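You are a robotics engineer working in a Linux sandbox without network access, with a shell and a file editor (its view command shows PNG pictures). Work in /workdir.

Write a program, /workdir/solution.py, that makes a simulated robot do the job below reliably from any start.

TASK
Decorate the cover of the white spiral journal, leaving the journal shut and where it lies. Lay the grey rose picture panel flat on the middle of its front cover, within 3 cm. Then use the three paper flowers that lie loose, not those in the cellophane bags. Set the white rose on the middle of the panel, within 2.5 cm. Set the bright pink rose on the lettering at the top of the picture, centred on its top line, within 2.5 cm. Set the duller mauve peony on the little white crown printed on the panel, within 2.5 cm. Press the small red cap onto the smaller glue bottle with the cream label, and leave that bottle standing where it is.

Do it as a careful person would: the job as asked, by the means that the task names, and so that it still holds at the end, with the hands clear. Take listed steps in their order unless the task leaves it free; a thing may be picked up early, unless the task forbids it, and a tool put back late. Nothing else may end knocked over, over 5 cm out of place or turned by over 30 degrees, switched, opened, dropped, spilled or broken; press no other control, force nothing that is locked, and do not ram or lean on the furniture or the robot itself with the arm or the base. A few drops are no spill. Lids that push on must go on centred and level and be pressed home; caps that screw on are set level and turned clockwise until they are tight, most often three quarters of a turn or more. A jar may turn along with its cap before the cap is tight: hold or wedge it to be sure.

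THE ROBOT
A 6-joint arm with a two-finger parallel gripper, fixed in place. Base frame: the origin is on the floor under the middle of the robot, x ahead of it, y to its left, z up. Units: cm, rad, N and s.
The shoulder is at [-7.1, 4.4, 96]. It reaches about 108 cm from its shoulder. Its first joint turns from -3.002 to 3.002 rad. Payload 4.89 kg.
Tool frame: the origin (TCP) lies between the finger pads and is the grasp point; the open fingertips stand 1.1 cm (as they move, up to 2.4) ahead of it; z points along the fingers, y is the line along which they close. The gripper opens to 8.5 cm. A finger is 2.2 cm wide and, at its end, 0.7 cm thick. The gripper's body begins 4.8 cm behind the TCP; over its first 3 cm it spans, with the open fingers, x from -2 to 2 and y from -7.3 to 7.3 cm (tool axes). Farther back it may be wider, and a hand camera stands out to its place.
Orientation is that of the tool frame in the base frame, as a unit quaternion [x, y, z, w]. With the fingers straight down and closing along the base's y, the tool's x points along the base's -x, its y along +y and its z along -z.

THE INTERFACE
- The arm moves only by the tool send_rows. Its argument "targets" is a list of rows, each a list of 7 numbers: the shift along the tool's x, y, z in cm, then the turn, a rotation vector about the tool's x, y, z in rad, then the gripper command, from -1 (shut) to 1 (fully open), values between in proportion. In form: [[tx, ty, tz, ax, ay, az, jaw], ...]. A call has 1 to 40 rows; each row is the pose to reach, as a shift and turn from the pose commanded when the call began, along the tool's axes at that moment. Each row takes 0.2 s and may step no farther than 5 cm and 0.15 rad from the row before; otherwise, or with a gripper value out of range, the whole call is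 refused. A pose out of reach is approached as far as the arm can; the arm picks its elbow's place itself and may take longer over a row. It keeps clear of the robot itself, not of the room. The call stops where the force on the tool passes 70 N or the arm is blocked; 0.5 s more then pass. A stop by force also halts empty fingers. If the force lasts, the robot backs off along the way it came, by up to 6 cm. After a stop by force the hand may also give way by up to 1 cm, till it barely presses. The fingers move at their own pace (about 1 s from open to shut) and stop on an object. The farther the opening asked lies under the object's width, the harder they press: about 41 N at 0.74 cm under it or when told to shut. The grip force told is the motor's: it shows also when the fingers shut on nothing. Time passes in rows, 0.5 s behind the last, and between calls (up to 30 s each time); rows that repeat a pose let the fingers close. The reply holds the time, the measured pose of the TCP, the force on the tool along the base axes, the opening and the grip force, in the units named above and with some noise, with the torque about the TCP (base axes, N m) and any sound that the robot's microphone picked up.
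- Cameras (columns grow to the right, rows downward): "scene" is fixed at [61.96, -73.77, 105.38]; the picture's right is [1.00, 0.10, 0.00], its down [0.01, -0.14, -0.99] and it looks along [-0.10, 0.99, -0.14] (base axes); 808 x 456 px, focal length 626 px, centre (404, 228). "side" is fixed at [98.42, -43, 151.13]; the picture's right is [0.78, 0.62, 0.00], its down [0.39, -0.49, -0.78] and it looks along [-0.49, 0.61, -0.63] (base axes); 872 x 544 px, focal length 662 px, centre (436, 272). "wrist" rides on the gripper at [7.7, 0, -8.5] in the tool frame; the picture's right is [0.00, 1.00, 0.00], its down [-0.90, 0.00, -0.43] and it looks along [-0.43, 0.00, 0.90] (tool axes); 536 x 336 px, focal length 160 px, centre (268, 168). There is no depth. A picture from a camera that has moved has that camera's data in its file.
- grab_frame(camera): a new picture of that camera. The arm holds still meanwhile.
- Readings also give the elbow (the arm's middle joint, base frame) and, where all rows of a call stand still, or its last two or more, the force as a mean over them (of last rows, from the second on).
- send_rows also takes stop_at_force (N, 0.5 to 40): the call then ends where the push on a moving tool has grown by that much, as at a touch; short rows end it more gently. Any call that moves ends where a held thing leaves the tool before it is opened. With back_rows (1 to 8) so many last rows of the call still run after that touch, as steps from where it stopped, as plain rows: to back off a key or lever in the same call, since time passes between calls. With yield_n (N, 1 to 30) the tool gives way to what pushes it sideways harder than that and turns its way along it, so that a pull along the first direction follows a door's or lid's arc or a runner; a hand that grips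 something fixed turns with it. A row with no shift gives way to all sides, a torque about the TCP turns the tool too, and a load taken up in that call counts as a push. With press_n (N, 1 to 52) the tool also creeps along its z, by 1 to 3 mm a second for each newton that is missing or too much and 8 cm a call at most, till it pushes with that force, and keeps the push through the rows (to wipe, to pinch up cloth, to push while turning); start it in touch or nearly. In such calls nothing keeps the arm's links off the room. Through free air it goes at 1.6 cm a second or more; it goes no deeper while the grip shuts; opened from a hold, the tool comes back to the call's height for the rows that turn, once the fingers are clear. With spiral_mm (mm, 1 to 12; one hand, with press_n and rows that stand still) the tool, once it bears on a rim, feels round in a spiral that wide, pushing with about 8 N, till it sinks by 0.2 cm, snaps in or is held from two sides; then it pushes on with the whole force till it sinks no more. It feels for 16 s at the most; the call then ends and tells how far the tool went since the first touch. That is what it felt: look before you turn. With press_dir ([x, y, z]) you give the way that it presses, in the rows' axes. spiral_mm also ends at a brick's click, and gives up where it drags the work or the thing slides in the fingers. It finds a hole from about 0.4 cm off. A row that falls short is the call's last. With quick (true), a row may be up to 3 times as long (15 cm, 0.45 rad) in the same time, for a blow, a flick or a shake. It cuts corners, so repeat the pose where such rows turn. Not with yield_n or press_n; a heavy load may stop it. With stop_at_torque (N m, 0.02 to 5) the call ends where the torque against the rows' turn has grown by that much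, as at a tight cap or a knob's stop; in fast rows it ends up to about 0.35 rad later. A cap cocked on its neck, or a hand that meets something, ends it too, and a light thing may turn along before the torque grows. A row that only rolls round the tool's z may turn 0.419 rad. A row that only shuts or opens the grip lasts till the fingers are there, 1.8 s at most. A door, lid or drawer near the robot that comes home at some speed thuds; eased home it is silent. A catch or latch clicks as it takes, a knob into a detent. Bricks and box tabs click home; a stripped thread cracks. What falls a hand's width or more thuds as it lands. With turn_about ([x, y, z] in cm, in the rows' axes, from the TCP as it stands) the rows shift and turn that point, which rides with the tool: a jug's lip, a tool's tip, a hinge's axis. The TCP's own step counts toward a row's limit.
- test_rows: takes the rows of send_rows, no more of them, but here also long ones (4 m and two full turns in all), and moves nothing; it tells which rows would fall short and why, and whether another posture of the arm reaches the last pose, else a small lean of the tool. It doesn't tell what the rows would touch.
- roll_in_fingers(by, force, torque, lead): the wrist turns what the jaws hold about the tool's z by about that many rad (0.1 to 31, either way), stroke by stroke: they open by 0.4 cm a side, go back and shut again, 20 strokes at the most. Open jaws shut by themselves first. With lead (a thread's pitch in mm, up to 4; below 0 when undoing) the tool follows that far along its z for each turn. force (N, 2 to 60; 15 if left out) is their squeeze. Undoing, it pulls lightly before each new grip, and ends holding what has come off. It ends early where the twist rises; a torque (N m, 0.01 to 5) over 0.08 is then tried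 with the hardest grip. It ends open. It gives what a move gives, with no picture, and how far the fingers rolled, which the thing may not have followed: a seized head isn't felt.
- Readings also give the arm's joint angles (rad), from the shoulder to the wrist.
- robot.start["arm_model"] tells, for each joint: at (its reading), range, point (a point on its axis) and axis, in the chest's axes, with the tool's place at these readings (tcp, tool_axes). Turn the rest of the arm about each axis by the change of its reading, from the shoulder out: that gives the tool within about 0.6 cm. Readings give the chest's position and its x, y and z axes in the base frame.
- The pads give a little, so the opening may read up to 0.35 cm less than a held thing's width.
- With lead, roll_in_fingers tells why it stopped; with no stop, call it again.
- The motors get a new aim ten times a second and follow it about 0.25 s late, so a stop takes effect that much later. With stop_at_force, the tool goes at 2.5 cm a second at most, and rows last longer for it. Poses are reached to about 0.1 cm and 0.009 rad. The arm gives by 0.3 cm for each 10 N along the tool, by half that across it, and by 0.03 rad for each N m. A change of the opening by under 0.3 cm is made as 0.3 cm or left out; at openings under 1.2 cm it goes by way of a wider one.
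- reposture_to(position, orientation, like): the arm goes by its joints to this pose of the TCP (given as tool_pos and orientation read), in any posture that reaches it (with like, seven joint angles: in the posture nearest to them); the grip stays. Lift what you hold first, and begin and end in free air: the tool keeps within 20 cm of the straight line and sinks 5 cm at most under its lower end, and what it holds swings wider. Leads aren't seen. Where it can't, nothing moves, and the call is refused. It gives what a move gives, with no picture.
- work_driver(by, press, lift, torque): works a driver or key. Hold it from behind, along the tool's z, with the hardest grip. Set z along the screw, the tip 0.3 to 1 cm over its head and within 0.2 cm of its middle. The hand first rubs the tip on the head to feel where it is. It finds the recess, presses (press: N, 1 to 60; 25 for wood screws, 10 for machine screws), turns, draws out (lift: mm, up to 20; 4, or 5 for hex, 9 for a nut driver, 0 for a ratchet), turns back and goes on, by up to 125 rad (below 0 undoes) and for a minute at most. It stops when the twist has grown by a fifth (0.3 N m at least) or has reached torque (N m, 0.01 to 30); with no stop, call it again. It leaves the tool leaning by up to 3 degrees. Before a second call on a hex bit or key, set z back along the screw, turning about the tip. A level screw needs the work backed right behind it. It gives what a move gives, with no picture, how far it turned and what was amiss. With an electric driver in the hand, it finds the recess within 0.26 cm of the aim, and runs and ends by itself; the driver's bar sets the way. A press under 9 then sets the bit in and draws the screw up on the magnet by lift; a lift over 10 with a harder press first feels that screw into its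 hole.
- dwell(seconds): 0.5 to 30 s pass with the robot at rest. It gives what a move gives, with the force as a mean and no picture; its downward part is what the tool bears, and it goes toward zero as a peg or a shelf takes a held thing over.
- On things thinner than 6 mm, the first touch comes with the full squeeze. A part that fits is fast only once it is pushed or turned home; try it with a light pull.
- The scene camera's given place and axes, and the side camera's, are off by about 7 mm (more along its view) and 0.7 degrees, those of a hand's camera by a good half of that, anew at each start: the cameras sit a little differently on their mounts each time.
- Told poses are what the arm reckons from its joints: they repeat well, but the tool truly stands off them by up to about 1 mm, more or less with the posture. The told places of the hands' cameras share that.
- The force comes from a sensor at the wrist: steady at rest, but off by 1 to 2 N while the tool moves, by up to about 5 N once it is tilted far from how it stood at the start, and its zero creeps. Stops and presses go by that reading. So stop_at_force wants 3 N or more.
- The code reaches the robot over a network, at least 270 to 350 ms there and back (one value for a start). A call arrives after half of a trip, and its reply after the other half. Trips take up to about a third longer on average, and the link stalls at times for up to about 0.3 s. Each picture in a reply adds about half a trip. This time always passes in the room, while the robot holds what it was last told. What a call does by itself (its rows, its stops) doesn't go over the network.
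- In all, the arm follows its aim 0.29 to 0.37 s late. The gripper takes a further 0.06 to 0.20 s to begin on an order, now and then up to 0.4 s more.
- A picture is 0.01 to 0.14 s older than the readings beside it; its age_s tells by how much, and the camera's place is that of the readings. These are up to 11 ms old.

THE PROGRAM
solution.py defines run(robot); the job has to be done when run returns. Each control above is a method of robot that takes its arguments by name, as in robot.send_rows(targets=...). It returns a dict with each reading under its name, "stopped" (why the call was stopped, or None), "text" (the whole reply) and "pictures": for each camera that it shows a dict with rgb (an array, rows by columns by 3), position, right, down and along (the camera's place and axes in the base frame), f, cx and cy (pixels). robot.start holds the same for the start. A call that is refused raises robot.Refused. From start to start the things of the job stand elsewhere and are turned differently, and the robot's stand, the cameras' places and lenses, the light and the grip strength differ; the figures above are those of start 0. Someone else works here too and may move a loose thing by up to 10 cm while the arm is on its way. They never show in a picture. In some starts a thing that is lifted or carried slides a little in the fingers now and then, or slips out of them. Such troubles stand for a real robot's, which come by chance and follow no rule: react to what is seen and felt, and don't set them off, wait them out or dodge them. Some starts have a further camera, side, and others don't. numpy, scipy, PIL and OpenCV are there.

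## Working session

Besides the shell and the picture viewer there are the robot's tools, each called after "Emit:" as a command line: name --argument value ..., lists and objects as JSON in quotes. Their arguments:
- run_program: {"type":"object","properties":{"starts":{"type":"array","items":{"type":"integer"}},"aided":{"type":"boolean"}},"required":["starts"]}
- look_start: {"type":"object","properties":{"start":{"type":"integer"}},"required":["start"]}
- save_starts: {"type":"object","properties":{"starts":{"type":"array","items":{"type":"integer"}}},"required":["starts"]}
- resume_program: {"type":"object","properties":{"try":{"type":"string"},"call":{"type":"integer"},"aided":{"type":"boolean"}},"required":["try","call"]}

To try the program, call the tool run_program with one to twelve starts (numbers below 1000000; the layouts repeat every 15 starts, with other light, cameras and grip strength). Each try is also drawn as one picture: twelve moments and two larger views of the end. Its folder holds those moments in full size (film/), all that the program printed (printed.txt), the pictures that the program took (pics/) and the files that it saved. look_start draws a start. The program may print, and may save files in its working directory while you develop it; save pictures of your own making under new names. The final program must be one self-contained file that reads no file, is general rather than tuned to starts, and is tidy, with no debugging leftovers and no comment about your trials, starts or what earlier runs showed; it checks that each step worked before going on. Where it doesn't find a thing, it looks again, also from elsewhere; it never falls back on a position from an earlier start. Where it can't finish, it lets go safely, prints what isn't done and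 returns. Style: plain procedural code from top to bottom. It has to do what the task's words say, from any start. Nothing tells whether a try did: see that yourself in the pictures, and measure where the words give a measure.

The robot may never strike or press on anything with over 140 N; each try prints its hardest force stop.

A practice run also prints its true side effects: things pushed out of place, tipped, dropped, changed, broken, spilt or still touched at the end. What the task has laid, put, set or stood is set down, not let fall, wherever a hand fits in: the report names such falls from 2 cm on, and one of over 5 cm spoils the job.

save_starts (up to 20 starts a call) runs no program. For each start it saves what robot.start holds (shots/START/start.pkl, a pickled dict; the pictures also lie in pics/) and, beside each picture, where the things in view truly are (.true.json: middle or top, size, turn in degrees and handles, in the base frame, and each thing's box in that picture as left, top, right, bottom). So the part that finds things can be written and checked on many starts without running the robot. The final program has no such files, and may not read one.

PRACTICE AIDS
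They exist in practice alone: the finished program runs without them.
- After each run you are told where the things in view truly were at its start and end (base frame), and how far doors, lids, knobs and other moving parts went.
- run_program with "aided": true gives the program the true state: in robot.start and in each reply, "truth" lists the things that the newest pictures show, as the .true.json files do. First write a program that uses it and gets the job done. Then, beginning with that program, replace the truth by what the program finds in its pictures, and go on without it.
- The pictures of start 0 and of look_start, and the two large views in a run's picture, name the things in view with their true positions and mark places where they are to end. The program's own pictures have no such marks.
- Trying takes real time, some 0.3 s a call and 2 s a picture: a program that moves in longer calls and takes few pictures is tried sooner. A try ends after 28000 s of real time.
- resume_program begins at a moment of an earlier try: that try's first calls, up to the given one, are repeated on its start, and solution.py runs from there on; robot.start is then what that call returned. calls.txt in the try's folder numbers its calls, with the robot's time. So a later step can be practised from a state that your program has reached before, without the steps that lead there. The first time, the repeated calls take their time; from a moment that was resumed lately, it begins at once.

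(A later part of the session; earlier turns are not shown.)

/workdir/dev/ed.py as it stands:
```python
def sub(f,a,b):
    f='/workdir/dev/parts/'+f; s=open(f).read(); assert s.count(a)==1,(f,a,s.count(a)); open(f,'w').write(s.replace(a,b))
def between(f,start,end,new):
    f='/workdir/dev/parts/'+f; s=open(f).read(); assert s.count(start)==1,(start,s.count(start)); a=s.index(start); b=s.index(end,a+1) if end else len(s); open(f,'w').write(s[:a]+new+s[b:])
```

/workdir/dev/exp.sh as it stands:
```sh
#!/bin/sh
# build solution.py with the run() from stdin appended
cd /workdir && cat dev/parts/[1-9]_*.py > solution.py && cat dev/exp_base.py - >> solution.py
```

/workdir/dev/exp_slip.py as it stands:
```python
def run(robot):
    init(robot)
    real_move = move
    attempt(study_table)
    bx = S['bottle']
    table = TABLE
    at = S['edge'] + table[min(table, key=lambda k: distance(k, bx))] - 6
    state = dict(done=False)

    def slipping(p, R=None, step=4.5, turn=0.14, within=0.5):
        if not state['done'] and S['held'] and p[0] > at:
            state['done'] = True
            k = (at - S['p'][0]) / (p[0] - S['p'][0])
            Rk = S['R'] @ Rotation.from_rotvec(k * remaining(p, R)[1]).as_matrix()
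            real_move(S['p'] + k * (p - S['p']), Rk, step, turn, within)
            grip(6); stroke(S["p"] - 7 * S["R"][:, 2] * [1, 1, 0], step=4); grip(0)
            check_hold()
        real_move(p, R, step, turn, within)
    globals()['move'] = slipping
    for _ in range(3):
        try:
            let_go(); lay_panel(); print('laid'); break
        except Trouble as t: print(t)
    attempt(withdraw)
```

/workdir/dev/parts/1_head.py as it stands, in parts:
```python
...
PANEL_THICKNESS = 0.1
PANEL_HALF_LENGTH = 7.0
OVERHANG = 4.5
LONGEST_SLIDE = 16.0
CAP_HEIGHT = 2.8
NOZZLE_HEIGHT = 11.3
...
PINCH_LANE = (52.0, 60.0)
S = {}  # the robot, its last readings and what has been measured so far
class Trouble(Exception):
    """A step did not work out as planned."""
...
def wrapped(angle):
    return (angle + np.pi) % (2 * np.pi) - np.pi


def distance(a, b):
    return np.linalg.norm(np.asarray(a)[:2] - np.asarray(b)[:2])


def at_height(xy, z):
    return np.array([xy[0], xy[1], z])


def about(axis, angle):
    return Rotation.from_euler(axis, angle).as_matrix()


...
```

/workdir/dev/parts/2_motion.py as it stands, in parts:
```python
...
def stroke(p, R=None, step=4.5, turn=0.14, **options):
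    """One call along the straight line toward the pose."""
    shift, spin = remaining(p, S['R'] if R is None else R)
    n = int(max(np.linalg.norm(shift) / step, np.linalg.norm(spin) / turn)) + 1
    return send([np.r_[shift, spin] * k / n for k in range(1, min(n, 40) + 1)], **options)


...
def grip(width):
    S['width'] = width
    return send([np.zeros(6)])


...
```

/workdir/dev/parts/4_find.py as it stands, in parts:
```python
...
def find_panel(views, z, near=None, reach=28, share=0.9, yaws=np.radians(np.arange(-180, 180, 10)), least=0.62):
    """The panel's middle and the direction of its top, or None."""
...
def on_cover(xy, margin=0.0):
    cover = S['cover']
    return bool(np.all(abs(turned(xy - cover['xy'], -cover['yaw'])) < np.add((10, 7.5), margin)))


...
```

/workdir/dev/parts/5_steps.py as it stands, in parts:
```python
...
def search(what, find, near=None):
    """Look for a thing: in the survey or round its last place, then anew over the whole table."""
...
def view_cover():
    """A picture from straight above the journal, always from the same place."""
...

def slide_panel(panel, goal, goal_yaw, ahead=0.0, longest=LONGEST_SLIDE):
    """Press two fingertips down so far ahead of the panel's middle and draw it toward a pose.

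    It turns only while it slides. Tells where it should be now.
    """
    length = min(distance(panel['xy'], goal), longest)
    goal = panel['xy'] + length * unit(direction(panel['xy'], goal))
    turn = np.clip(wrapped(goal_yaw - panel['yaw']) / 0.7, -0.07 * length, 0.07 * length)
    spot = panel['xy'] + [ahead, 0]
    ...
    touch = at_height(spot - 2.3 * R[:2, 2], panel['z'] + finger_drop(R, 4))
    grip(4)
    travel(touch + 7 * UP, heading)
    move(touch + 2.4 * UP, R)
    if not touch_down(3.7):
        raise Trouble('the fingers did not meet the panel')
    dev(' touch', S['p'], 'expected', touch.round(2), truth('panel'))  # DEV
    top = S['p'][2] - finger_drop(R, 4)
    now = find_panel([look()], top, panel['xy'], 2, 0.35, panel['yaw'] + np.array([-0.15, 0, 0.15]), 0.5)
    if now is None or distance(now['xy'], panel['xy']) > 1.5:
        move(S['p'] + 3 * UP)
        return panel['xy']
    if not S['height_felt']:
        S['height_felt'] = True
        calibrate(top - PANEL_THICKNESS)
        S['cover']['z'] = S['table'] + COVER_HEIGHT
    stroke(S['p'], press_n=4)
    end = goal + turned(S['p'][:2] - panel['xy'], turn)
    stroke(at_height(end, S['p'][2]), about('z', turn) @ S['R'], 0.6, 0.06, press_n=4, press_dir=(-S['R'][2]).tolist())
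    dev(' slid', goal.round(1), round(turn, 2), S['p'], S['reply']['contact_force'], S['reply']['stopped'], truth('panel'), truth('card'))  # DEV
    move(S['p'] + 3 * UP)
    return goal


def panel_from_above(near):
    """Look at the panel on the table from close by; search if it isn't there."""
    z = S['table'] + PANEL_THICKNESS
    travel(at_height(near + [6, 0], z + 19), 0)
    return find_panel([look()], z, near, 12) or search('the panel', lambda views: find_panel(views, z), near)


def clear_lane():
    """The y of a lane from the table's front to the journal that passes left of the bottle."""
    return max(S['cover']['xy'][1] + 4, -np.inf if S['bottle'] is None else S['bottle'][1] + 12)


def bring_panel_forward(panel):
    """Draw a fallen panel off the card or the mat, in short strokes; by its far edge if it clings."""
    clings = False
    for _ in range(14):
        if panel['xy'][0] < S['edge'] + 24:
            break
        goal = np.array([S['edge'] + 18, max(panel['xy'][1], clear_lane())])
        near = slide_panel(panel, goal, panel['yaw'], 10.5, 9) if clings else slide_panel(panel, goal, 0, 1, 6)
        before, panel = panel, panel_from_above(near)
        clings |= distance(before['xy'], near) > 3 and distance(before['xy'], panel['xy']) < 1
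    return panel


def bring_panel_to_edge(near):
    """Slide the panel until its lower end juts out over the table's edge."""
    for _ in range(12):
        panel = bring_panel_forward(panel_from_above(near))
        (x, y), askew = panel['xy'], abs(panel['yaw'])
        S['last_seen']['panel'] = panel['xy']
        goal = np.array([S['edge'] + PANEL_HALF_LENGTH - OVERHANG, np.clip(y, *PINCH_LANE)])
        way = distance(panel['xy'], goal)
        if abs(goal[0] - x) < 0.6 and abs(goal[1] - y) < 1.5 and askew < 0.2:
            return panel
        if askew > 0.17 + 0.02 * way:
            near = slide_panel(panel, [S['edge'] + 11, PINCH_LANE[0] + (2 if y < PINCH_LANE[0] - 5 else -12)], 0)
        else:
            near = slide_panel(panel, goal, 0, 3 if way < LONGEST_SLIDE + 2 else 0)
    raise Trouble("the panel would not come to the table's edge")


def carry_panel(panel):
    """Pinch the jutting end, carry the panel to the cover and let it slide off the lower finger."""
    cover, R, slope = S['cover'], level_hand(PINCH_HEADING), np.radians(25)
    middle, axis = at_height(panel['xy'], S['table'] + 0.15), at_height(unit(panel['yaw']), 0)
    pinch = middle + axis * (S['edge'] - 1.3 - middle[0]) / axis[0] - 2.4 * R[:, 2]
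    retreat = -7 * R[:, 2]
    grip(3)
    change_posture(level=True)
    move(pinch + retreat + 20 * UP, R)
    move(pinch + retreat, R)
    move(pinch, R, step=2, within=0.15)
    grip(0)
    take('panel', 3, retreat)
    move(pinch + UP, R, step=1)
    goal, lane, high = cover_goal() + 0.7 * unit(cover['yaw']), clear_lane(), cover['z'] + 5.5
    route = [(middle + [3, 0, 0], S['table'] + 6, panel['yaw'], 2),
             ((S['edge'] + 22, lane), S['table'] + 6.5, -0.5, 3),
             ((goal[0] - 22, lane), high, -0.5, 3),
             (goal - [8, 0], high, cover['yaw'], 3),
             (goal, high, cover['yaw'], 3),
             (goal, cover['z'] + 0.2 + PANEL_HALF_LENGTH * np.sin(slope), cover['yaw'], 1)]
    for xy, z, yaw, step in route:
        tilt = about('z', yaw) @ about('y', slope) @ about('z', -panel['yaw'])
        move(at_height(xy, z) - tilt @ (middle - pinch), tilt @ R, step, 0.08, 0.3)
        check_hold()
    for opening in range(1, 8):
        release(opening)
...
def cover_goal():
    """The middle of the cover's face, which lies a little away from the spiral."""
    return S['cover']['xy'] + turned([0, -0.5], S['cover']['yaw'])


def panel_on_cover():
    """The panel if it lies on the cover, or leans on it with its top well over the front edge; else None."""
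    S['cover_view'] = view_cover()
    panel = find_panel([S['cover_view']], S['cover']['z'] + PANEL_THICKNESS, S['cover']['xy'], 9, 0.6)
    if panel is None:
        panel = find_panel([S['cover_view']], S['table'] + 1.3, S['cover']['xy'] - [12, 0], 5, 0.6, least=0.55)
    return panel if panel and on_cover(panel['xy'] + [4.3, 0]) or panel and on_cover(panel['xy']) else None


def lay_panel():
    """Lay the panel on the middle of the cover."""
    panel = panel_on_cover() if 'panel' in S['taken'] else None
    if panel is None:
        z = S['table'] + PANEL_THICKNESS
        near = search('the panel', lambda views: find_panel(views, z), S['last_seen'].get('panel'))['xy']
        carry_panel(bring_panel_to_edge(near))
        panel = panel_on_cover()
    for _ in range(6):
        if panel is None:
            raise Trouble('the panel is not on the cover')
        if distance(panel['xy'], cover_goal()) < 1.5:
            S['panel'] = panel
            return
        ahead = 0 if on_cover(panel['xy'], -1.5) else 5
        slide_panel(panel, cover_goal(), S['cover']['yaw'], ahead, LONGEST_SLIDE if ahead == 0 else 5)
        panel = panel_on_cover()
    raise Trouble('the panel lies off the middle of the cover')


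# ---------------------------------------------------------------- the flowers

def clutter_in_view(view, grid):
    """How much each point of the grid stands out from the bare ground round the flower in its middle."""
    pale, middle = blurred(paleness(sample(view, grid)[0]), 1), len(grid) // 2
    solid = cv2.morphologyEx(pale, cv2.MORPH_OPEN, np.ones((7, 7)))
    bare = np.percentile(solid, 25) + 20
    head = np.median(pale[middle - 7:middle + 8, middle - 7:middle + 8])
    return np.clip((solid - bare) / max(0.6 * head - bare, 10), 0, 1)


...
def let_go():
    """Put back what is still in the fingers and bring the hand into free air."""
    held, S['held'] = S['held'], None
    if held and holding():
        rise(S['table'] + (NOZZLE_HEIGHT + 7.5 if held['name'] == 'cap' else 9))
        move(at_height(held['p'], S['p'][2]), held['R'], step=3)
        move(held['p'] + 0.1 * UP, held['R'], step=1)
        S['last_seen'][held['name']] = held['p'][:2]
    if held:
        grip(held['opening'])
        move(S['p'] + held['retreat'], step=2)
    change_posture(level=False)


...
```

Emit:
run_program --starts '[12,23,18,19]' --aided true

```text
start 12: the program ran to its end; ended at 406 s after 250 calls; force stops 0; side effects: none; picture: runs/032_start12/film.png
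truly, at the start (base frame, cm): rose picture panel middle [41.7, 53.0, 75.1], turned -90.0 degrees; front of the white journal top [91.0, 21.2, 77.0], turned -90.0 degrees; full-blown white paper rose middle [77.9, 37.5, 76.0], turned -90.0 degrees; full-blown pink paper rose middle [78.7, 40.8, 76.0], turned -90.0 degrees; back of the picture panel, along its top edge top [47.1, 53.0, 75.0], turned 90.0 degrees; paper peony middle [69.9, 38.3, 76.0], turned -90.0 degrees; lower right corner of the picture panel top [38.1, 50.2, 75.1], turned -90.0 degrees; paper glue bottle middle [36.9, 24.2, 80.6], turned -21.0 degrees; ivory paper rosebud middle [65.6, -2.6, 75.7], turned -12.0 degrees; red nozzle cap middle [44.0, -5.0, 76.4], turned -90.0 degrees; small pale pink paper rose middle [67.8, -2.2, 75.9], turned -120.0 degrees; small pale pink paper rose middle [66.6, -5.1, 75.9], turned 89.0 degrees; small pale pink paper rose middle [69.6, -1.2, 76.4], turned 119.0 degrees; pale pink paper rosebud middle [68.9, -4.2, 75.8], turned 155.0 degrees; small ivory paper rose middle [71.3, -0.4, 75.8], turned 30.0 degrees; medium pale pink paper rose middle [71.0, -3.4, 76.0], turned -117.0 degrees
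truly, at the end (base frame, cm): rose picture panel middle [90.9, 21.5, 77.1], turned -89.0 degrees; front of the white journal top [91.0, 21.2, 77.0], turned -90.0 degrees; full-blown white paper rose middle [77.9, 37.5, 76.0], turned -90.0 degrees; full-blown pink paper rose middle [78.7, 40.8, 76.0], turned -90.0 degrees; back of the picture panel, along its top edge top [96.3, 21.5, 77.0], turned 91.0 degrees; paper peony middle [69.9, 38.3, 76.0], turned -90.0 degrees; lower right corner of the picture panel top [87.3, 18.6, 77.2], turned -89.0 degrees; paper glue bottle middle [36.9, 24.2, 80.6], turned -21.0 degrees; white journal cover middle [91.0, 22.0, 76.9], turned to -0.0 degrees (shut 0.0, open 180.0); second chipboard page of the white journal middle [91.0, 22.2, 76.5], turned to -0.0 degrees (shut 0.0, open 180.0); third chipboard page of the white journal middle [91.0, 22.2, 76.3], turned to -0.0 degrees (shut 0.0, open 180.0); fourth chipboard page of the white journal middle [91.0, 22.2, 76.2], turned to -0.0 degrees (shut 0.0, open 180.0); fifth chipboard page of the white journal middle [91.0, 22.2, 76.0], turned to -0.0 degrees (shut 0.0, open 180.0); sixth chipboard page of the white journal middle [91.0, 22.2, 75.8], turned to -0.0 degrees (shut 0.0, open 180.0); seventh chipboard page of the white journal middle [91.0, 22.2, 75.7], turned to -0.0 degrees (shut 0.0, open 180.0); eighth chipboard page of the white journal middle [91.0, 22.2, 75.5], turned to -0.0 degrees (shut 0.0, open 180.0)
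truly, parts that move: white journal cover turns from 0 (shut) to 180 (open) degrees: -0 at the start, -0 to -0 on the way, -0 at the end; second chipboard page of the white journal turns from 0 (shut) to 180 (open) degrees: -0 at the start, -0 to -0 on the way, -0 at the end; third chipboard page of the white journal turns from 0 (shut) to 180 (open) degrees: -0 at the start, -0 to -0 on the way, -0 at the end; fourth chipboard page of the white journal turns from 0 (shut) to 180 (open) degrees: -0 at the start, -0 to -0 on the way, -0 at the end; fifth chipboard page of the white journal turns from 0 (shut) to 180 (open) degrees: -0 at the start, -0 to -0 on the way, -0 at the end; sixth chipboard page of the white journal turns from 0 (shut) to 180 (open) degrees: -0 at the start, -0 to -0 on the way, -0 at the end; seventh chipboard page of the white journal turns from 0 (shut) to 180 (open) degrees: -0 at the start, -0 to -0 on the way, -0 at the end; eighth chipboard page of the white journal turns from 0 (shut) to 180 (open) degrees: -0 at the start, -0 to -0 on the way, -0 at the end
the panel is not in the fingers
laid

start 23: the program ran to its end; ended at 633 s after 411 calls; force stops 0; side effects: none; picture: runs/032_start23/film.png
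truly, at the start (base frame, cm): rose picture panel middle [38.4, 49.5, 75.1], turned -90.0 degrees; front of the white journal top [96.0, 16.2, 77.0], turned -90.0 degrees; full-blown white paper rose middle [82.9, 32.5, 76.0], turned -90.0 degrees; full-blown pink paper rose middle [83.7, 35.8, 76.0], turned -90.0 degrees; back of the picture panel, along its top edge top [43.8, 49.5, 75.0], turned 90.0 degrees; paper peony middle [66.9, 35.1, 76.0], turned -90.0 degrees; lower right corner of the picture panel top [34.8, 46.7, 75.1], turned -90.0 degrees; paper glue bottle middle [41.9, 9.1, 80.6], turned 149.0 degrees; red nozzle cap middle [49.0, -10.0, 76.4], turned -90.0 degrees; card sheet middle [70.9, 16.1, 75.2], its own corners [[56.7, 26.8, 75.2], [57.2, 4.8, 75.2], [85.2, 5.4, 75.2], [84.6, 27.4, 75.2]], 100% lying open; ivory paper rosebud middle [70.6, -7.6, 75.7], turned -12.0 degrees; small pale pink paper rose middle [72.8, -7.2, 75.9], turned -120.0 degrees; small pale pink paper rose middle [74.6, -6.2, 76.4], turned 119.0 degrees; small pale pink paper rose middle [71.6, -10.1, 75.9], turned 89.0 degrees; small ivory paper rose middle [76.3, -5.4, 75.8], turned 30.0 degrees; craft mat middle [79.2, 10.9, 75.1], turned -90.0 degrees
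truly, at the end (base frame, cm): rose picture panel middle [95.8, 16.5, 77.1], turned -89.0 degrees; front of the white journal top [96.0, 16.2, 77.0], turned -90.0 degrees; full-blown white paper rose middle [82.9, 32.5, 76.0], turned -90.0 degrees; full-blown pink paper rose middle [83.7, 35.8, 76.0], turned -90.0 degrees; back of the picture panel, along its top edge top [101.2, 16.5, 77.0], turned 91.0 degrees; paper peony middle [66.9, 35.1, 76.0], turned -90.0 degrees; lower right corner of the picture panel top [92.2, 13.6, 77.2], turned -89.0 degrees; paper glue bottle middle [41.9, 9.1, 80.6], turned 149.0 degrees; white journal cover middle [96.0, 17.0, 76.9], turned to -0.0 degrees (shut 0.0, open 180.0); first chipboard page of the white journal middle [96.0, 17.2, 76.7], turned to -0.0 degrees (shut 0.0, open 180.0); second chipboard page of the white journal middle [96.0, 17.2, 76.5], turned to -0.0 degrees (shut 0.0, open 180.0); third chipboard page of the white journal middle [96.0, 17.2, 76.3], turned to -0.0 degrees (shut 0.0, open 180.0); fourth chipboard page of the white journal middle [96.0, 17.2, 76.2], turned to -0.0 degrees (shut 0.0, open 180.0); fifth chipboard page of the white journal middle [96.0, 17.2, 76.0], turned to -0.0 degrees (shut 0.0, open 180.0); sixth chipboard page of the white journal middle [96.0, 17.2, 75.8], turned to -0.0 degrees (shut 0.0, open 180.0); seventh chipboard page of the white journal middle [96.0, 17.2, 75.7], turned to -0.0 degrees (shut 0.0, open 180.0)
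truly, parts that move: brown journal cover turns from 0 (shut) to 180 (open) degrees: -0 at the start, -0 to -0 on the way, -0 at the end; first chipboard page of the brown journal turns from 0 (shut) to 180 (open) degrees: -0 at the start, -0 to -0 on the way, -0 at the end; white journal cover turns from 0 (shut) to 180 (open) degrees: -0 at the start, -0 to -0 on the way, -0 at the end; first chipboard page of the white journal turns from 0 (shut) to 180 (open) degrees: -0 at the start, -0 to -0 on the way, -0 at the end; second chipboard page of the white journal turns from 0 (shut) to 180 (open) degrees: -0 at the start, -0 to -0 on the way, -0 at the end; third chipboard page of the white journal turns from 0 (shut) to 180 (open) degrees: -0 at the start, -0 to -0 on the way, -0 at the end; fourth chipboard page of the white journal turns from 0 (shut) to 180 (open) degrees: -0 at the start, -0 to -0 on the way, -0 at the end; fifth chipboard page of the white journal turns from 0 (shut) to 180 (open) degrees: -0 at the start, -0 to -0 on the way, -0 at the end
the panel is not in the fingers
the panel is not in the fingers
laid

start 18: the program ran to its end; ended at 262 s after 147 calls; force stops 0; side effects: none; picture: runs/032_start18/film.png
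truly, at the start (base frame, cm): rose picture panel middle [44.3, 57.8, 75.1], turned -90.0 degrees; front of the white journal top [96.0, 26.2, 77.0], turned -90.0 degrees; full-blown white paper rose middle [82.9, 42.5, 76.0], turned -90.0 degrees; full-blown pink paper rose middle [83.7, 45.8, 76.0], turned -90.0 degrees; back of the picture panel, along its top edge top [49.7, 57.8, 75.0], turned 90.0 degrees; paper peony middle [68.7, 44.0, 76.0], turned -90.0 degrees; lower right corner of the picture panel top [40.7, 55.0, 75.1], turned -90.0 degrees; paper glue bottle middle [33.7, 17.9, 80.6], turned -131.0 degrees; card sheet middle [70.9, 26.1, 75.2], its own corners [[56.7, 36.8, 75.2], [57.2, 14.8, 75.2], [85.2, 15.4, 75.2], [84.6, 37.4, 75.2]], 100% lying open; white card offcut middle [57.5, 63.0, 75.0], its own corners [[57.2, 68.0, 75.0], [56.5, 58.0, 75.0], [57.9, 58.0, 75.0], [58.6, 67.9, 75.0]], 100% lying open; black card offcut middle [61.5, 62.0, 75.0], its own corners [[59.5, 67.1, 75.0], [61.8, 56.5, 75.0], [63.5, 56.9, 75.0], [61.3, 67.5, 75.0]], 100% lying open
truly, at the end (base frame, cm): rose picture panel middle [95.2, 27.1, 77.1], turned -90.0 degrees; front of the white journal top [96.0, 26.2, 77.0], turned -90.0 degrees; full-blown white paper rose middle [82.9, 42.5, 76.0], turned -90.0 degrees; full-blown pink paper rose middle [83.7, 45.8, 76.0], turned -90.0 degrees; back of the picture panel, along its top edge top [100.6, 27.1, 77.0], turned 90.0 degrees; paper peony middle [68.7, 44.0, 76.0], turned -90.0 degrees; lower right corner of the picture panel top [91.6, 24.4, 77.2], turned -90.0 degrees; paper glue bottle middle [33.7, 17.9, 80.6], turned -131.0 degrees; white journal cover middle [96.0, 27.0, 76.9], turned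 to -0.0 degrees (shut 0.0, open 180.0); first chipboard page of the white journal middle [96.0, 27.2, 76.7], turned to -0.0 degrees (shut 0.0, open 180.0); second chipboard page of the white journal middle [96.0, 27.2, 76.5], turned to -0.0 degrees (shut 0.0, open 180.0); third chipboard page of the white journal middle [96.0, 27.2, 76.3], turned to -0.0 degrees (shut 0.0, open 180.0); fourth chipboard page of the white journal middle [96.0, 27.2, 76.2], turned to -0.0 degrees (shut 0.0, open 180.0); fifth chipboard page of the white journal middle [96.0, 27.2, 76.0], turned to -0.0 degrees (shut 0.0, open 180.0); sixth chipboard page of the white journal middle [96.0, 27.2, 75.8], turned to -0.0 degrees (shut 0.0, open 180.0); seventh chipboard page of the white journal middle [96.0, 27.2, 75.7], turned to -0.0 degrees (shut 0.0, open 180.0)
truly, parts that move: white journal cover turns from 0 (shut) to 180 (open) degrees: -0 at the start, -0 to -0 on the way, -0 at the end; first chipboard page of the white journal turns from 0 (shut) to 180 (open) degrees: -0 at the start, -0 to -0 on the way, -0 at the end; second chipboard page of the white journal turns from 0 (shut) to 180 (open) degrees: -0 at the start, -0 to -0 on the way, -0 at the end; third chipboard page of the white journal turns from 0 (shut) to 180 (open) degrees: -0 at the start, -0 to -0 on the way, -0 at the end; fourth chipboard page of the white journal turns from 0 (shut) to 180 (open) degrees: -0 at the start, -0 to -0 on the way, -0 at the end; fifth chipboard page of the white journal turns from 0 (shut) to 180 (open) degrees: -0 at the start, -0 to -0 on the way, -0 at the end; sixth chipboard page of the white journal turns from 0 (shut) to 180 (open) degrees: -0 at the start, -0 to -0 on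 the way, -0 at the end; seventh chipboard page of the white journal turns from 0 (shut) to 180 (open) degrees: -0 at the start, -0 to -0 on the way, -0 at the end
the panel is not in the fingers
laid

start 19: the program ran to its end; ended at 682 s after 456 calls; force stops 0; side effects: none; picture: runs/032_start19/film.png
truly, at the start (base frame, cm): rose picture panel middle [44.6, 53.1, 75.1], turned -90.0 degrees; front of the white journal top [96.0, 21.2, 77.0], turned -90.0 degrees; full-blown white paper rose middle [82.9, 37.5, 76.0], turned -90.0 degrees; full-blown pink paper rose middle [83.7, 40.8, 76.0], turned -90.0 degrees; back of the picture panel, along its top edge top [50.0, 53.1, 75.0], turned 90.0 degrees; paper peony middle [72.9, 37.6, 76.0], turned -90.0 degrees; lower right corner of the picture panel top [41.0, 50.3, 75.1], turned -90.0 degrees; paper glue bottle middle [52.8, 13.9, 80.6], turned 124.0 degrees; white card offcut middle [57.5, 58.0, 75.0], its own corners [[57.2, 63.0, 75.0], [56.5, 53.0, 75.0], [57.9, 53.0, 75.0], [58.6, 62.9, 75.0]], 100% lying open
truly, at the end (base frame, cm): rose picture panel middle [95.9, 21.4, 77.1], turned -90.0 degrees; front of the white journal top [96.0, 21.2, 77.0], turned -90.0 degrees; full-blown white paper rose middle [82.9, 37.5, 76.0], turned -90.0 degrees; full-blown pink paper rose middle [83.7, 40.8, 76.0], turned -90.0 degrees; back of the picture panel, along its top edge top [101.3, 21.4, 77.0], turned 90.0 degrees; paper peony middle [71.4, 40.3, 76.0], turned -144.0 degrees; lower right corner of the picture panel top [92.3, 18.5, 77.2], turned -90.0 degrees; paper glue bottle middle [53.0, 14.0, 80.6], turned 116.0 degrees; white journal cover middle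 [96.0, 22.0, 76.9], turned to -0.0 degrees (shut 0.0, open 180.0); first chipboard page of the white journal middle [96.0, 22.2, 76.7], turned to -0.0 degrees (shut 0.0, open 180.0); second chipboard page of the white journal middle [96.0, 22.2, 76.5], turned to -0.0 degrees (shut 0.0, open 180.0); third chipboard page of the white journal middle [96.0, 22.2, 76.3], turned to -0.0 degrees (shut 0.0, open 180.0); fourth chipboard page of the white journal middle [96.0, 22.2, 76.2], turned to -0.0 degrees (shut 0.0, open 180.0); fifth chipboard page of the white journal middle [96.0, 22.2, 76.0], turned to -0.0 degrees (shut 0.0, open 180.0); sixth chipboard page of the white journal middle [96.0, 22.2, 75.8], turned to -0.0 degrees (shut 0.0, open 180.0); seventh chipboard page of the white journal middle [96.0, 22.2, 75.7], turned to -0.0 degrees (shut 0.0, open 180.0)
truly, parts that move: white journal cover turns from 0 (shut) to 180 (open) degrees: -0 at the start, -0 to -0 on the way, -0 at the end; first chipboard page of the white journal turns from 0 (shut) to 180 (open) degrees: -0 at the start, -0 to -0 on the way, -0 at the end; second chipboard page of the white journal turns from 0 (shut) to 180 (open) degrees: -0 at the start, -0 to -0 on the way, -0 at the end; third chipboard page of the white journal turns from 0 (shut) to 180 (open) degrees: -0 at the start, -0 to -0 on the way, -0 at the end; fourth chipboard page of the white journal turns from 0 (shut) to 180 (open) degrees: -0 at the start, -0 to -0 on the way, -0 at the end; fifth chipboard page of the white journal turns from 0 (shut) to 180 (open) degrees: -0 at the start, -0 to -0 on the way, -0 at the end; sixth chipboard page of the white journal turns from 0 (shut) to 180 (open) degrees: -0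 at the start, -0 to -0 on the way, -0 at the end; seventh chipboard page of the white journal turns from 0 (shut) to 180 (open) degrees: -0 at the start, -0 to -0 on the way, -0 at the end
the panel is not in the fingers
laid
```

```bash
cd /workdir; for s in 12 23 18 19; do echo == $s; sed -n '/LOST/,$p' runs/032_start$s/dev.txt | grep -E "LOST|slid|panel 0.[2-6]" | sed 's/yaw None.*//; s/TRUE//g' | cut -c1-150 | head -16; done
```

```text
== 12
  135    LOST panel [45.75 36.11 84.59] 0.0 28.6  [54.3, 35.3, 75.3] yaw -106.0 tilt 0 foot 75.2
  156  panel 0.35 [96.02 28.59] -92.9
  156  panel 0.34 [74.94 16.97] 133.6
  186  slid [48.3 35.5] 0.4 [49.19 35.97 77.54] [1.1, 0.2, 2.3] None  [51.2, 35.6, 75.3] yaw -114.0 tilt 1 foot 75.0  [65.6, 20.6, 75.2] 
  206  slid [45.2 35.7] 0.42 [46.19 36.12 77.46] [1.9, -0.2, 2.8] None  [49.1, 36.2, 75.2] yaw -116.0 tilt 1 foot 75.0  [65.5, 20.5, 75.2] 
  224  slid [43.1 36.3] 0.42 [44.02 36.71 77.43] [1.7, -0.1, 3.0] None  [47.6, 36.5, 75.2] yaw -118.0 tilt 1 foot 75.0  [65.3, 20.6, 75.2] 
  243  slid [41.5 36.5] 0.42 [42.44 36.94 77.43] [1.6, -0.4, 2.5] None  [45.8, 36.8, 75.2] yaw -120.0 tilt 1 foot 75.0  [65.3, 20.6, 75.2] 
  265  slid [33.  46.5] 0.74 [33.07 46.5  77.34] [1.9, -1.3, 4.2] None  [38.7, 44.0, 75.1] yaw -119.0 tilt 0 foot 75.0  [65.3, 20.6, 75.2] 
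  285  slid [34.2 54. ] 0.72 [34.21 53.98 77.35] [0.5, -1.5, 3.3] None  [35.6, 51.4, 75.1] yaw -98.0 tilt 0 foot 75.0 None
  305  slid [25.7 52. ] 0.2 [28.64 52.56 77.37] [1.7, 0.1, 2.8] None  [27.1, 52.0, 75.1] yaw -89.0 tilt 0 foot 75.0 None
  320  slid [25.7 52.1] -0.01 [28.73 52.02 77.38] [2.0, -0.1, 4.5] None  [25.9, 52.0, 75.1] yaw -90.0 tilt 0 foot 75.0 None
== 23
  130    LOST panel [61.62 21.53 84.95] 0.0 29.6  [68.6, 20.7, 75.3] yaw -103.0 tilt 0 foot 75.2
  151  panel 0.34 [100.94  23.88] -92.8
  151  panel 0.35 [79.96 12.15] 130.9
  165  panel 0.62 [68.52 20.68] -13.1
  182  panel 0.57 [68.36 20.76] -12.9
  187  slid [62.5 20.8] 0.33 [63.58 21.17 77.6 ] [1.7, -0.7, 4.8] None  [62.7, 20.8, 75.3] yaw -85.0 tilt 0 foot 75.2  [70.9, 16.1, 75.2] 
  201  panel 0.61 [62.52 20.7 ] 3.8
  207  slid [56.7 21. ] -0.1 [57.68 20.87 77.6 ] [1.6, -0.9, 5.5] None  [56.7, 20.9, 75.3] yaw -91.0 tilt 0 foot 75.2  [70.9, 16.1, 75.2] 
  220  panel 0.67 [56.58 20.95] -0.8
  226  slid [50.7 21.1] 0.03 [51.72 21.04 77.48] [2.2, -0.7, 4.7] None  [50.7, 20.9, 75.2] yaw -88.0 tilt 1 foot 75.0  [70.9, 16.1, 75.2] 
  248  slid [41.9 34.4] -0.05 [41.98 34.36 77.35] [1.6, -0.9, 2.7] None  [43.5, 30.8, 75.1] yaw -91.0 tilt 0 foot 75.0  [70.9, 16.2, 75.2] 
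  271  slid [35.1 44.5] 0.0 [35.23 44.49 77.37] [0.7, -1.7, 4.0] None  [36.2, 41.9, 75.1] yaw -91.0 tilt 0 foot 75.0 None
  290  slid [30.6 52. ] 0.02 [33.63 51.93 77.33] [1.2, -2.3, 4.2] None  [31.3, 50.1, 75.1] yaw -89.0 tilt 0 foot 75.0 None
  306  slid [30.6 52. ] -0.02 [33.68 51.89 77.34] [0.3, -2.7, 4.6] None  [30.8, 51.6, 75.1] yaw -90.0 tilt 0 foot 75.0 None
  342    LOST panel [69.34 22.47 85.03] 0.0 30.5  [77.4, 18.2, 75.3] yaw -115.0 tilt 0 foot 75.2
  364  panel 0.35 [100.94  23.75] -92.8
== 18
  142    LOST panel [73.39 24.27 85.03] 0.0 30.5  [85.9, 28.8, 77.0] yaw -79.0 tilt 12 foot 75.3
  166  panel 0.65 [86.51 28.86] 11.5
  184  slid [91.4 27.7] -0.31 [94.28 27.16 79.52] [-2.1, 1.8, 4.6] None  [87.7, 28.5, 77.2] yaw -83.0 tilt 2 foot 77.0 None
  211  panel 0.53 [87.8  28.73] 15.2
  218  slid [96.  26.6] -0.19 [95.61 26.57 79.5 ] [-2.5, 1.0, 3.0] None  [92.7, 27.7, 77.1] yaw -90.0 tilt 0 foot 77.0 None
  243  panel 0.66 [92.41 27.88] 3.2
  248  slid [96.  26.6] -0.04 [95.62 26.57 79.49] [-2.5, 1.6, 4.0] None  [95.2, 27.2, 77.1] yaw -90.0 tilt 0 foot 77.0 None
== 19
  137    LOST panel [68.94 22.11 85.12] 0.0 21.1  [79.8, 23.4, 76.3] yaw -101.0 tilt 7 foot 75.2
  162  panel 0.36 [100.97  28.61] -92.4
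  176  panel 0.60 [79.69 23.33] -11.9
  191  panel 0.54 [79.72 23.39] -11.0
  196  slid [73.9 24. ] 0.27 [74.97 24.4  78.2 ] [0.8, -0.2, 0.6] None  [78.7, 23.6, 76.2] yaw -101.0 tilt 7 foot 75.2  [70.9, 21.1, 75.2] 
  201  panel 0.67 [78.98 23.53] -10.8
  209  panel 0.56 [78.74 23.33] -9.9
  215  slid [70.  24.2] 0.0 [80.53 24.3  78.42] [0.5, 0.2, -0.1] None  [78.4, 24.0, 75.3] yaw -98.0 tilt 0 foot 75.2  [70.8, 21.1, 75.2] 
  233  panel 0.61 [78.33 24.02] -7.6
  254  panel 0.61 [78.34 24.01] -7.8
  275  panel 0.61 [78.33 24.01] -7.6
  295  panel 0.61 [78.27 24.02] -7.7
  316  panel 0.61 [78.33 24.01] -8.1
  337  panel 0.61 [78.33 24.  ] -7.7
  358  panel 0.61 [78.33 24.02] -7.5
  378  panel 0.61 [78.34 24.01] -7.7
```

```bash
cd /workdir; sed -n '/LOST/,$p' runs/032_start19/dev.txt | sed 's/yaw None.*//; s/TRUE//g' | cut -c1-150 | head -90
```

```text
  137    LOST panel [68.94 22.11 85.12] 0.0 21.1  [79.8, 23.4, 76.3] yaw -101.0 tilt 7 foot 75.2
  162  panel 0.36 [100.97  28.61] -92.4
  162  panel 0.72 [80.36 23.25] -12.6
  171  panel 0.82 [80.08 23.63] -10.4
  176  panel 0.60 [79.69 23.33] -11.9
  182  panel 0.86 [79.9  23.57] -10.9
  191  touch [81.02 23.62 78.91] expected [80.9  23.57 77.36]  [79.8, 23.4, 76.3] yaw -101.0 tilt 8 foot 75.2
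  191  panel 0.54 [79.72 23.39] -11.0
  196  slid [73.9 24. ] 0.27 [74.97 24.4  78.2 ] [0.8, -0.2, 0.6] None  [78.7, 23.6, 76.2] yaw -101.0 tilt 7 foot 75.2  [70.9, 21.1, 75.2] 
  201  panel 0.67 [78.98 23.53] -10.8
  209  touch [89.49 23.54 79.22] expected [89.48 23.53 77.36]  [78.7, 23.6, 76.2] yaw -101.0 tilt 7 foot 75.2
  209  panel 0.56 [78.74 23.33] -9.9
  215  slid [70.  24.2] 0.0 [80.53 24.3  78.42] [0.5, 0.2, -0.1] None  [78.4, 24.0, 75.3] yaw -98.0 tilt 0 foot 75.2  [70.8, 21.1, 75.2] 
  220  panel 0.90 [78.44 24.  ] -7.6
  228  touch [88.95 24.01 79.24] expected [88.94 24.   77.36]  [78.4, 24.0, 75.3] yaw -98.0 tilt 0 foot 75.2
  228  panel 0.00 [78.3  22.96] -7.6
  233  panel 0.61 [78.33 24.02] -7.6
  240  panel 0.91 [78.47 23.97] -7.7
  249  touch [89.01 23.97 79.23] expected [88.97 23.97 77.36]  [78.4, 24.0, 75.3] yaw -98.0 tilt 0 foot 75.2
  249  panel 0.00 [78.33 22.93] -7.7
  254  panel 0.61 [78.34 24.01] -7.8
  261  panel 0.91 [78.45 24.  ] -7.5
  270  touch [88.95 23.97 79.25] expected [88.95 24.   77.36]  [78.4, 24.0, 75.3] yaw -98.0 tilt 0 foot 75.2
  270  panel 0.00 [78.32 22.96] -7.5
  275  panel 0.61 [78.33 24.01] -7.6
  281  panel 0.91 [78.46 24.02] -7.4
  290  touch [88.89 23.98 79.24] expected [88.96 24.02 77.36]  [78.4, 24.0, 75.3] yaw -98.0 tilt 0 foot 75.2
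  290  panel 0.00 [78.37 23.32] -7.4
  295  panel 0.61 [78.27 24.02] -7.7
  302  panel 0.91 [78.45 23.98] -7.7
  311  touch [88.94 24.01 79.24] expected [88.95 23.98 77.36]  [78.4, 24.0, 75.3] yaw -98.0 tilt 0 foot 75.2
  311  panel 0.00 [78.32 22.94] -7.7
  316  panel 0.61 [78.33 24.01] -8.1
  323  panel 0.91 [78.44 23.97] -7.6
  332  touch [88.94 23.96 79.23] expected [88.94 23.97 77.36]  [78.4, 24.0, 75.3] yaw -98.0 tilt 0 foot 75.2
  332  panel 0.00 [78.3  22.92] -7.6
  337  panel 0.61 [78.33 24.  ] -7.7
  344  panel 0.91 [78.44 23.99] -7.5
  353  touch [88.94 24.   79.24] expected [88.94 23.99 77.36]  [78.4, 24.0, 75.3] yaw -98.0 tilt 0 foot 75.2
  353  panel 0.00 [78.31 22.95] -7.5
  358  panel 0.61 [78.33 24.02] -7.5
  364  panel 0.91 [78.46 24.01] -7.4
  373  touch [88.92 24.07 79.23] expected [88.96 24.01 77.36]  [78.4, 24.0, 75.3] yaw -98.0 tilt 0 foot 75.2
  373  panel 0.00 [78.32 22.97] -7.4
  378  panel 0.61 [78.34 24.01] -7.7
  384  panel 0.91 [78.44 23.94] -7.6
  394  touch [88.84 23.92 79.23] expected [88.94 23.94 77.36]  [78.4, 24.0, 75.3] yaw -98.0 tilt 0 foot 75.2
  394  panel 0.00 [78.3 22.9] -7.6
  399  panel 0.61 [78.33 23.99] -8.0
  405  panel 0.91 [78.47 23.98] -7.6
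  414  touch [88.98 24.03 79.22] expected [88.97 23.98 77.36]  [78.4, 24.0, 75.3] yaw -98.0 tilt 0 foot 75.2
  414  panel 0.00 [78.33 22.94] -7.6
  420  panel 0.61 [78.3  23.99] -7.7
  426  panel 0.91 [78.44 24.  ] -7.5
  435  touch [88.83 23.97 79.22] expected [88.94 24.   77.36]  [78.4, 24.0, 75.3] yaw -98.0 tilt 0 foot 75.2
  435  panel 0.00 [78.35 23.31] -7.5
  440  panel 0.61 [78.33 24.01] -7.5
  446  panel 0.92 [78.47 24.02] -7.5
  456  touch [88.93 24.02 79.23] expected [88.97 24.02 77.36]  [78.4, 24.0, 75.3] yaw -98.0 tilt 0 foot 75.2
  456  panel 0.00 [78.38 23.33] -7.5
  461  panel 0.61 [78.33 24.  ] -7.6
  467  panel 0.91 [78.46 24.  ] -7.5
  476  touch [78.51 23.97 77.62] expected [78.46 24.   77.36]  [78.5, 24.0, 75.3] yaw -98.0 tilt 0 foot 75.2
  476  panel 0.57 [78.22 24.01] -7.3
  485  slid [64.7 32.1] 0.19 [64.68 32.08 77.57] [0.8, -0.8, 3.4] None  [64.7, 32.0, 75.3] yaw -87.0 tilt 0 foot 75.2  [70.8, 21.1, 75.2] 
  490  panel 0.85 [64.61 32.  ] 2.9
  498  touch [65.61 32.12 77.63] expected [65.61 32.   77.36]  [64.7, 32.0, 75.3] yaw -87.0 tilt 0 foot 75.2
  498  panel 0.71 [64.57 31.95] 2.4
  503  slid [58.6 32. ] -0.07 [59.65 32.   77.58] [0.7, -0.2, 3.7] None  [58.7, 32.0, 75.3] yaw -91.0 tilt 0 foot 75.2  [70.8, 21.1, 75.2] 
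  508  panel 0.90 [58.7  31.93] -1.0
  517  touch [59.72 31.93 77.58] expected [59.7  31.93 77.36]  [58.7, 32.0, 75.3] yaw -91.0 tilt 0 foot 75.2
  517  panel 0.77 [58.6  31.94] -0.6
  522  slid [52.7 31.9] 0.03 [53.63 31.94 77.52] [0.7, -0.8, 3.1] None  [52.8, 32.1, 75.2] yaw -94.0 tilt 1 foot 75.0  [70.8, 21.1, 75.2] 
  527  panel 0.90 [52.79 32.07] -3.8
  536  touch [53.84 32.09 77.53] expected [53.79 32.07 77.36]  [52.8, 32.1, 75.2] yaw -94.0 tilt 1 foot 75.0
  536  panel 0.83 [52.75 32.2 ] -2.0
  541  slid [46.8 32.1] 0.09 [47.86 32.15 77.46] [0.3, -0.7, 3.7] None  [48.9, 32.3, 75.2] yaw -97.0 tilt 1 foot 75.0  [70.8, 21.1, 75.2] 
  546  panel 0.89 [48.92 32.26] -6.6
  553  touch [48.89 32.21 77.48] expected [48.92 32.26 77.36]  [48.9, 32.3, 75.2] yaw -97.0 tilt 1 foot 75.0
  553  panel 0.86 [48.8  32.38] -6.4
  562  slid [38. 44.] 0.16 [37.94 43.86 77.34] [1.3, -1.3, 3.4] None  [40.1, 41.4, 75.1] yaw -93.0 tilt 0 foot 75.0  [70.8, 21.1, 75.2] 
  567  panel 0.91 [40.07 41.37] -3.5
  574  touch [43.03 41.32 77.37] expected [43.07 41.37 77.36]  [40.1, 41.4, 75.1] yaw -93.0 tilt 0 foot 75.0
  574  panel 0.90 [40.  41.3] -3.3
  583  slid [30.6 52. ] 0.09 [33.6  52.32 77.34] [0.8, -1.9, 3.3] None  [32.3, 49.7, 75.1] yaw -89.0 tilt 0 foot 75.0 None
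  586  panel 0.91 [32.3  49.61] 0.8
  594  touch [35.35 49.66 77.36] expected [35.3  49.61 77.36]  [32.3, 49.7, 75.1] yaw -89.0 tilt 0 foot 75.0
  594  panel 0.89 [32.25 49.58] 1.1
  598  slid [30.6 52. ] -0.02 [33.73 51.95 77.35] [2.0, -2.0, 5.4] None  [30.8, 51.7, 75.1] yaw -90.0 tilt 0 foot 75.0 None
  602  panel 0.91 [30.82 51.67] 0.4
```

```bash
cd /workdir/dev; python3 - <<'E'
from ed import *
between('5_steps.py','def bring_panel_forward(','def carry_panel(','''def bring_panel_to_edge(near):
    """Slide the panel until its lower end juts out over the table's edge."""
    for _ in range(24):
        panel = panel_from_above(near)
        (x, y), askew = panel['xy'], abs(panel['yaw'])
        S['last_seen']['panel'] = panel['xy']
        goal = np.array([S['edge'] + PANEL_HALF_LENGTH - OVERHANG, np.clip(y, *PINCH_LANE)])
        way = distance(panel['xy'], goal)
        if abs(goal[0] - x) < 0.6 and abs(goal[1] - y) < 1.5 and askew < 0.2:
            return panel
        if x > S['edge'] + 24:  # off the bare table, short strokes keep the fingers on the panel
            near = slide_panel(panel, [S['edge'] + 18, y if y > clear_lane() else clear_lane()], 0, 1, SHORT_SLIDE)
        elif askew > 0.17 + 0.02 * way:  # a detour gives it room to turn
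            near = slide_panel(panel, [S['edge'] + 11, PINCH_LANE[0] + (2 if y < PINCH_LANE[0] - 5 else -12)], 0)
        else:
            near = slide_panel(panel, goal, 0, 3 if way < LONG_SLIDE + 2 else 0)
    raise Trouble("the panel would not come to the table's edge")


''')
sub('5_steps.py',"y if y > clear_lane() else clear_lane()","max(y, clear_lane())")
between('5_steps.py','def panel_on_cover(','# ---------------------------------------------------------------- the flowers','''def panel_on_cover():
    """The panel if it lies on the cover, or leans on it with its top well over the front edge; else None."""
    view, cover = view_cover(), S['cover']
    S['cover_view'] = view
    panel = (find_panel([view], cover['z'] + PANEL_THICKNESS, cover['xy'], 9, 0.6)
             or find_panel([view], cover['z'] - 0.7, cover['xy'] - [12, 0], 5, 0.6, least=0.55))
    return panel if panel and on_cover(panel['xy'], (4.3, 0)) else None


def centre_panel(panel):
    """Slide the panel on the cover until it lies straight on the middle."""
    goal, yaw = cover_goal(), S['cover']['yaw']
    for k in range(10):
        if panel is None:
            raise Trouble('the panel is not on the cover')
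        if not on_cover(panel['xy'], -1.5):
            slide_panel(panel, goal, yaw, 5, SHORT_SLIDE)
        elif k < 6 and abs(wrapped(panel['yaw'] - yaw)) > 0.2:
            slide_panel(panel, goal + [np.copysign(3.5, goal[0] - panel['xy'][0]), 0], yaw, 0, SHORT_SLIDE)
        elif distance(panel['xy'], goal) > 1.5:
            slide_panel(panel, goal, yaw, 0, SHORT_SLIDE)
        else:
            return panel
        panel = panel_on_cover()
    raise Trouble('the panel lies off the middle of the cover')


def lay_panel():
    """Lay the panel on the middle of the cover."""
    panel = panel_on_cover() if 'panel' in S['taken'] else None
    if panel is None:
        z = S['table'] + PANEL_THICKNESS
        near = search('the panel', lambda views: find_panel(views, z), S['last_seen'].get('panel'))['xy']
        carry_panel(bring_panel_to_edge(near))
        panel = panel_on_cover()
    S['panel'] = centre_panel(panel)


''')
sub('1_head.py',"LONGEST_SLIDE = 16.0\n","LONG_SLIDE = 16.0\nSHORT_SLIDE = 6.0\n")
sub('5_steps.py',"longest=LONGEST_SLIDE","longest=LONG_SLIDE")
sub('5_steps.py',"np.array([-0.15, 0, 0.15]), 0.5)","np.array([-0.15, 0, 0.15]), 0.4)")
sub('5_steps.py',"""    stroke(at_height(end, S['p'][2]), about('z', turn) @ S['R'], 0.6, 0.06, press_n=4, press_dir=(-S['R'][2]).tolist())
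""","""    stroke(at_height(end, S['p'][2]), about('z', turn) @ S['R'], max(length / 28, 0.2), 0.06,
           press_n=4, press_dir=(-S['R'][2]).tolist())
""")
sub('5_steps.py',"S['bottle'][1] + 12)","S['bottle'][1] + 13)")
sub('5_steps.py',"((goal[0] - 22, lane), high, -0.5, 3)","((goal[0] - 15, lane), high, -0.5, 3)")
sub('5_steps.py',"(goal - [8, 0], high, cover['yaw'], 3)","(goal - [6, 0], high, cover['yaw'], 3)")
sub('5_steps.py',"""    if held:
        grip(held['opening'])""","""    if held and distance(S['p'], held['p']) < 3:
        grip(held['opening'])""")
E
(echo "TABLE = {(52.8, 13.9): 53, (36.9, 24.2): 60, (41.9, 9.1): 57, (44.9, 9.2): 55, (33.7, 17.9): 57, (47.9, 2.6): 61}"; cat exp_slip.py) | sh exp.sh
```

```text
(no output)
```

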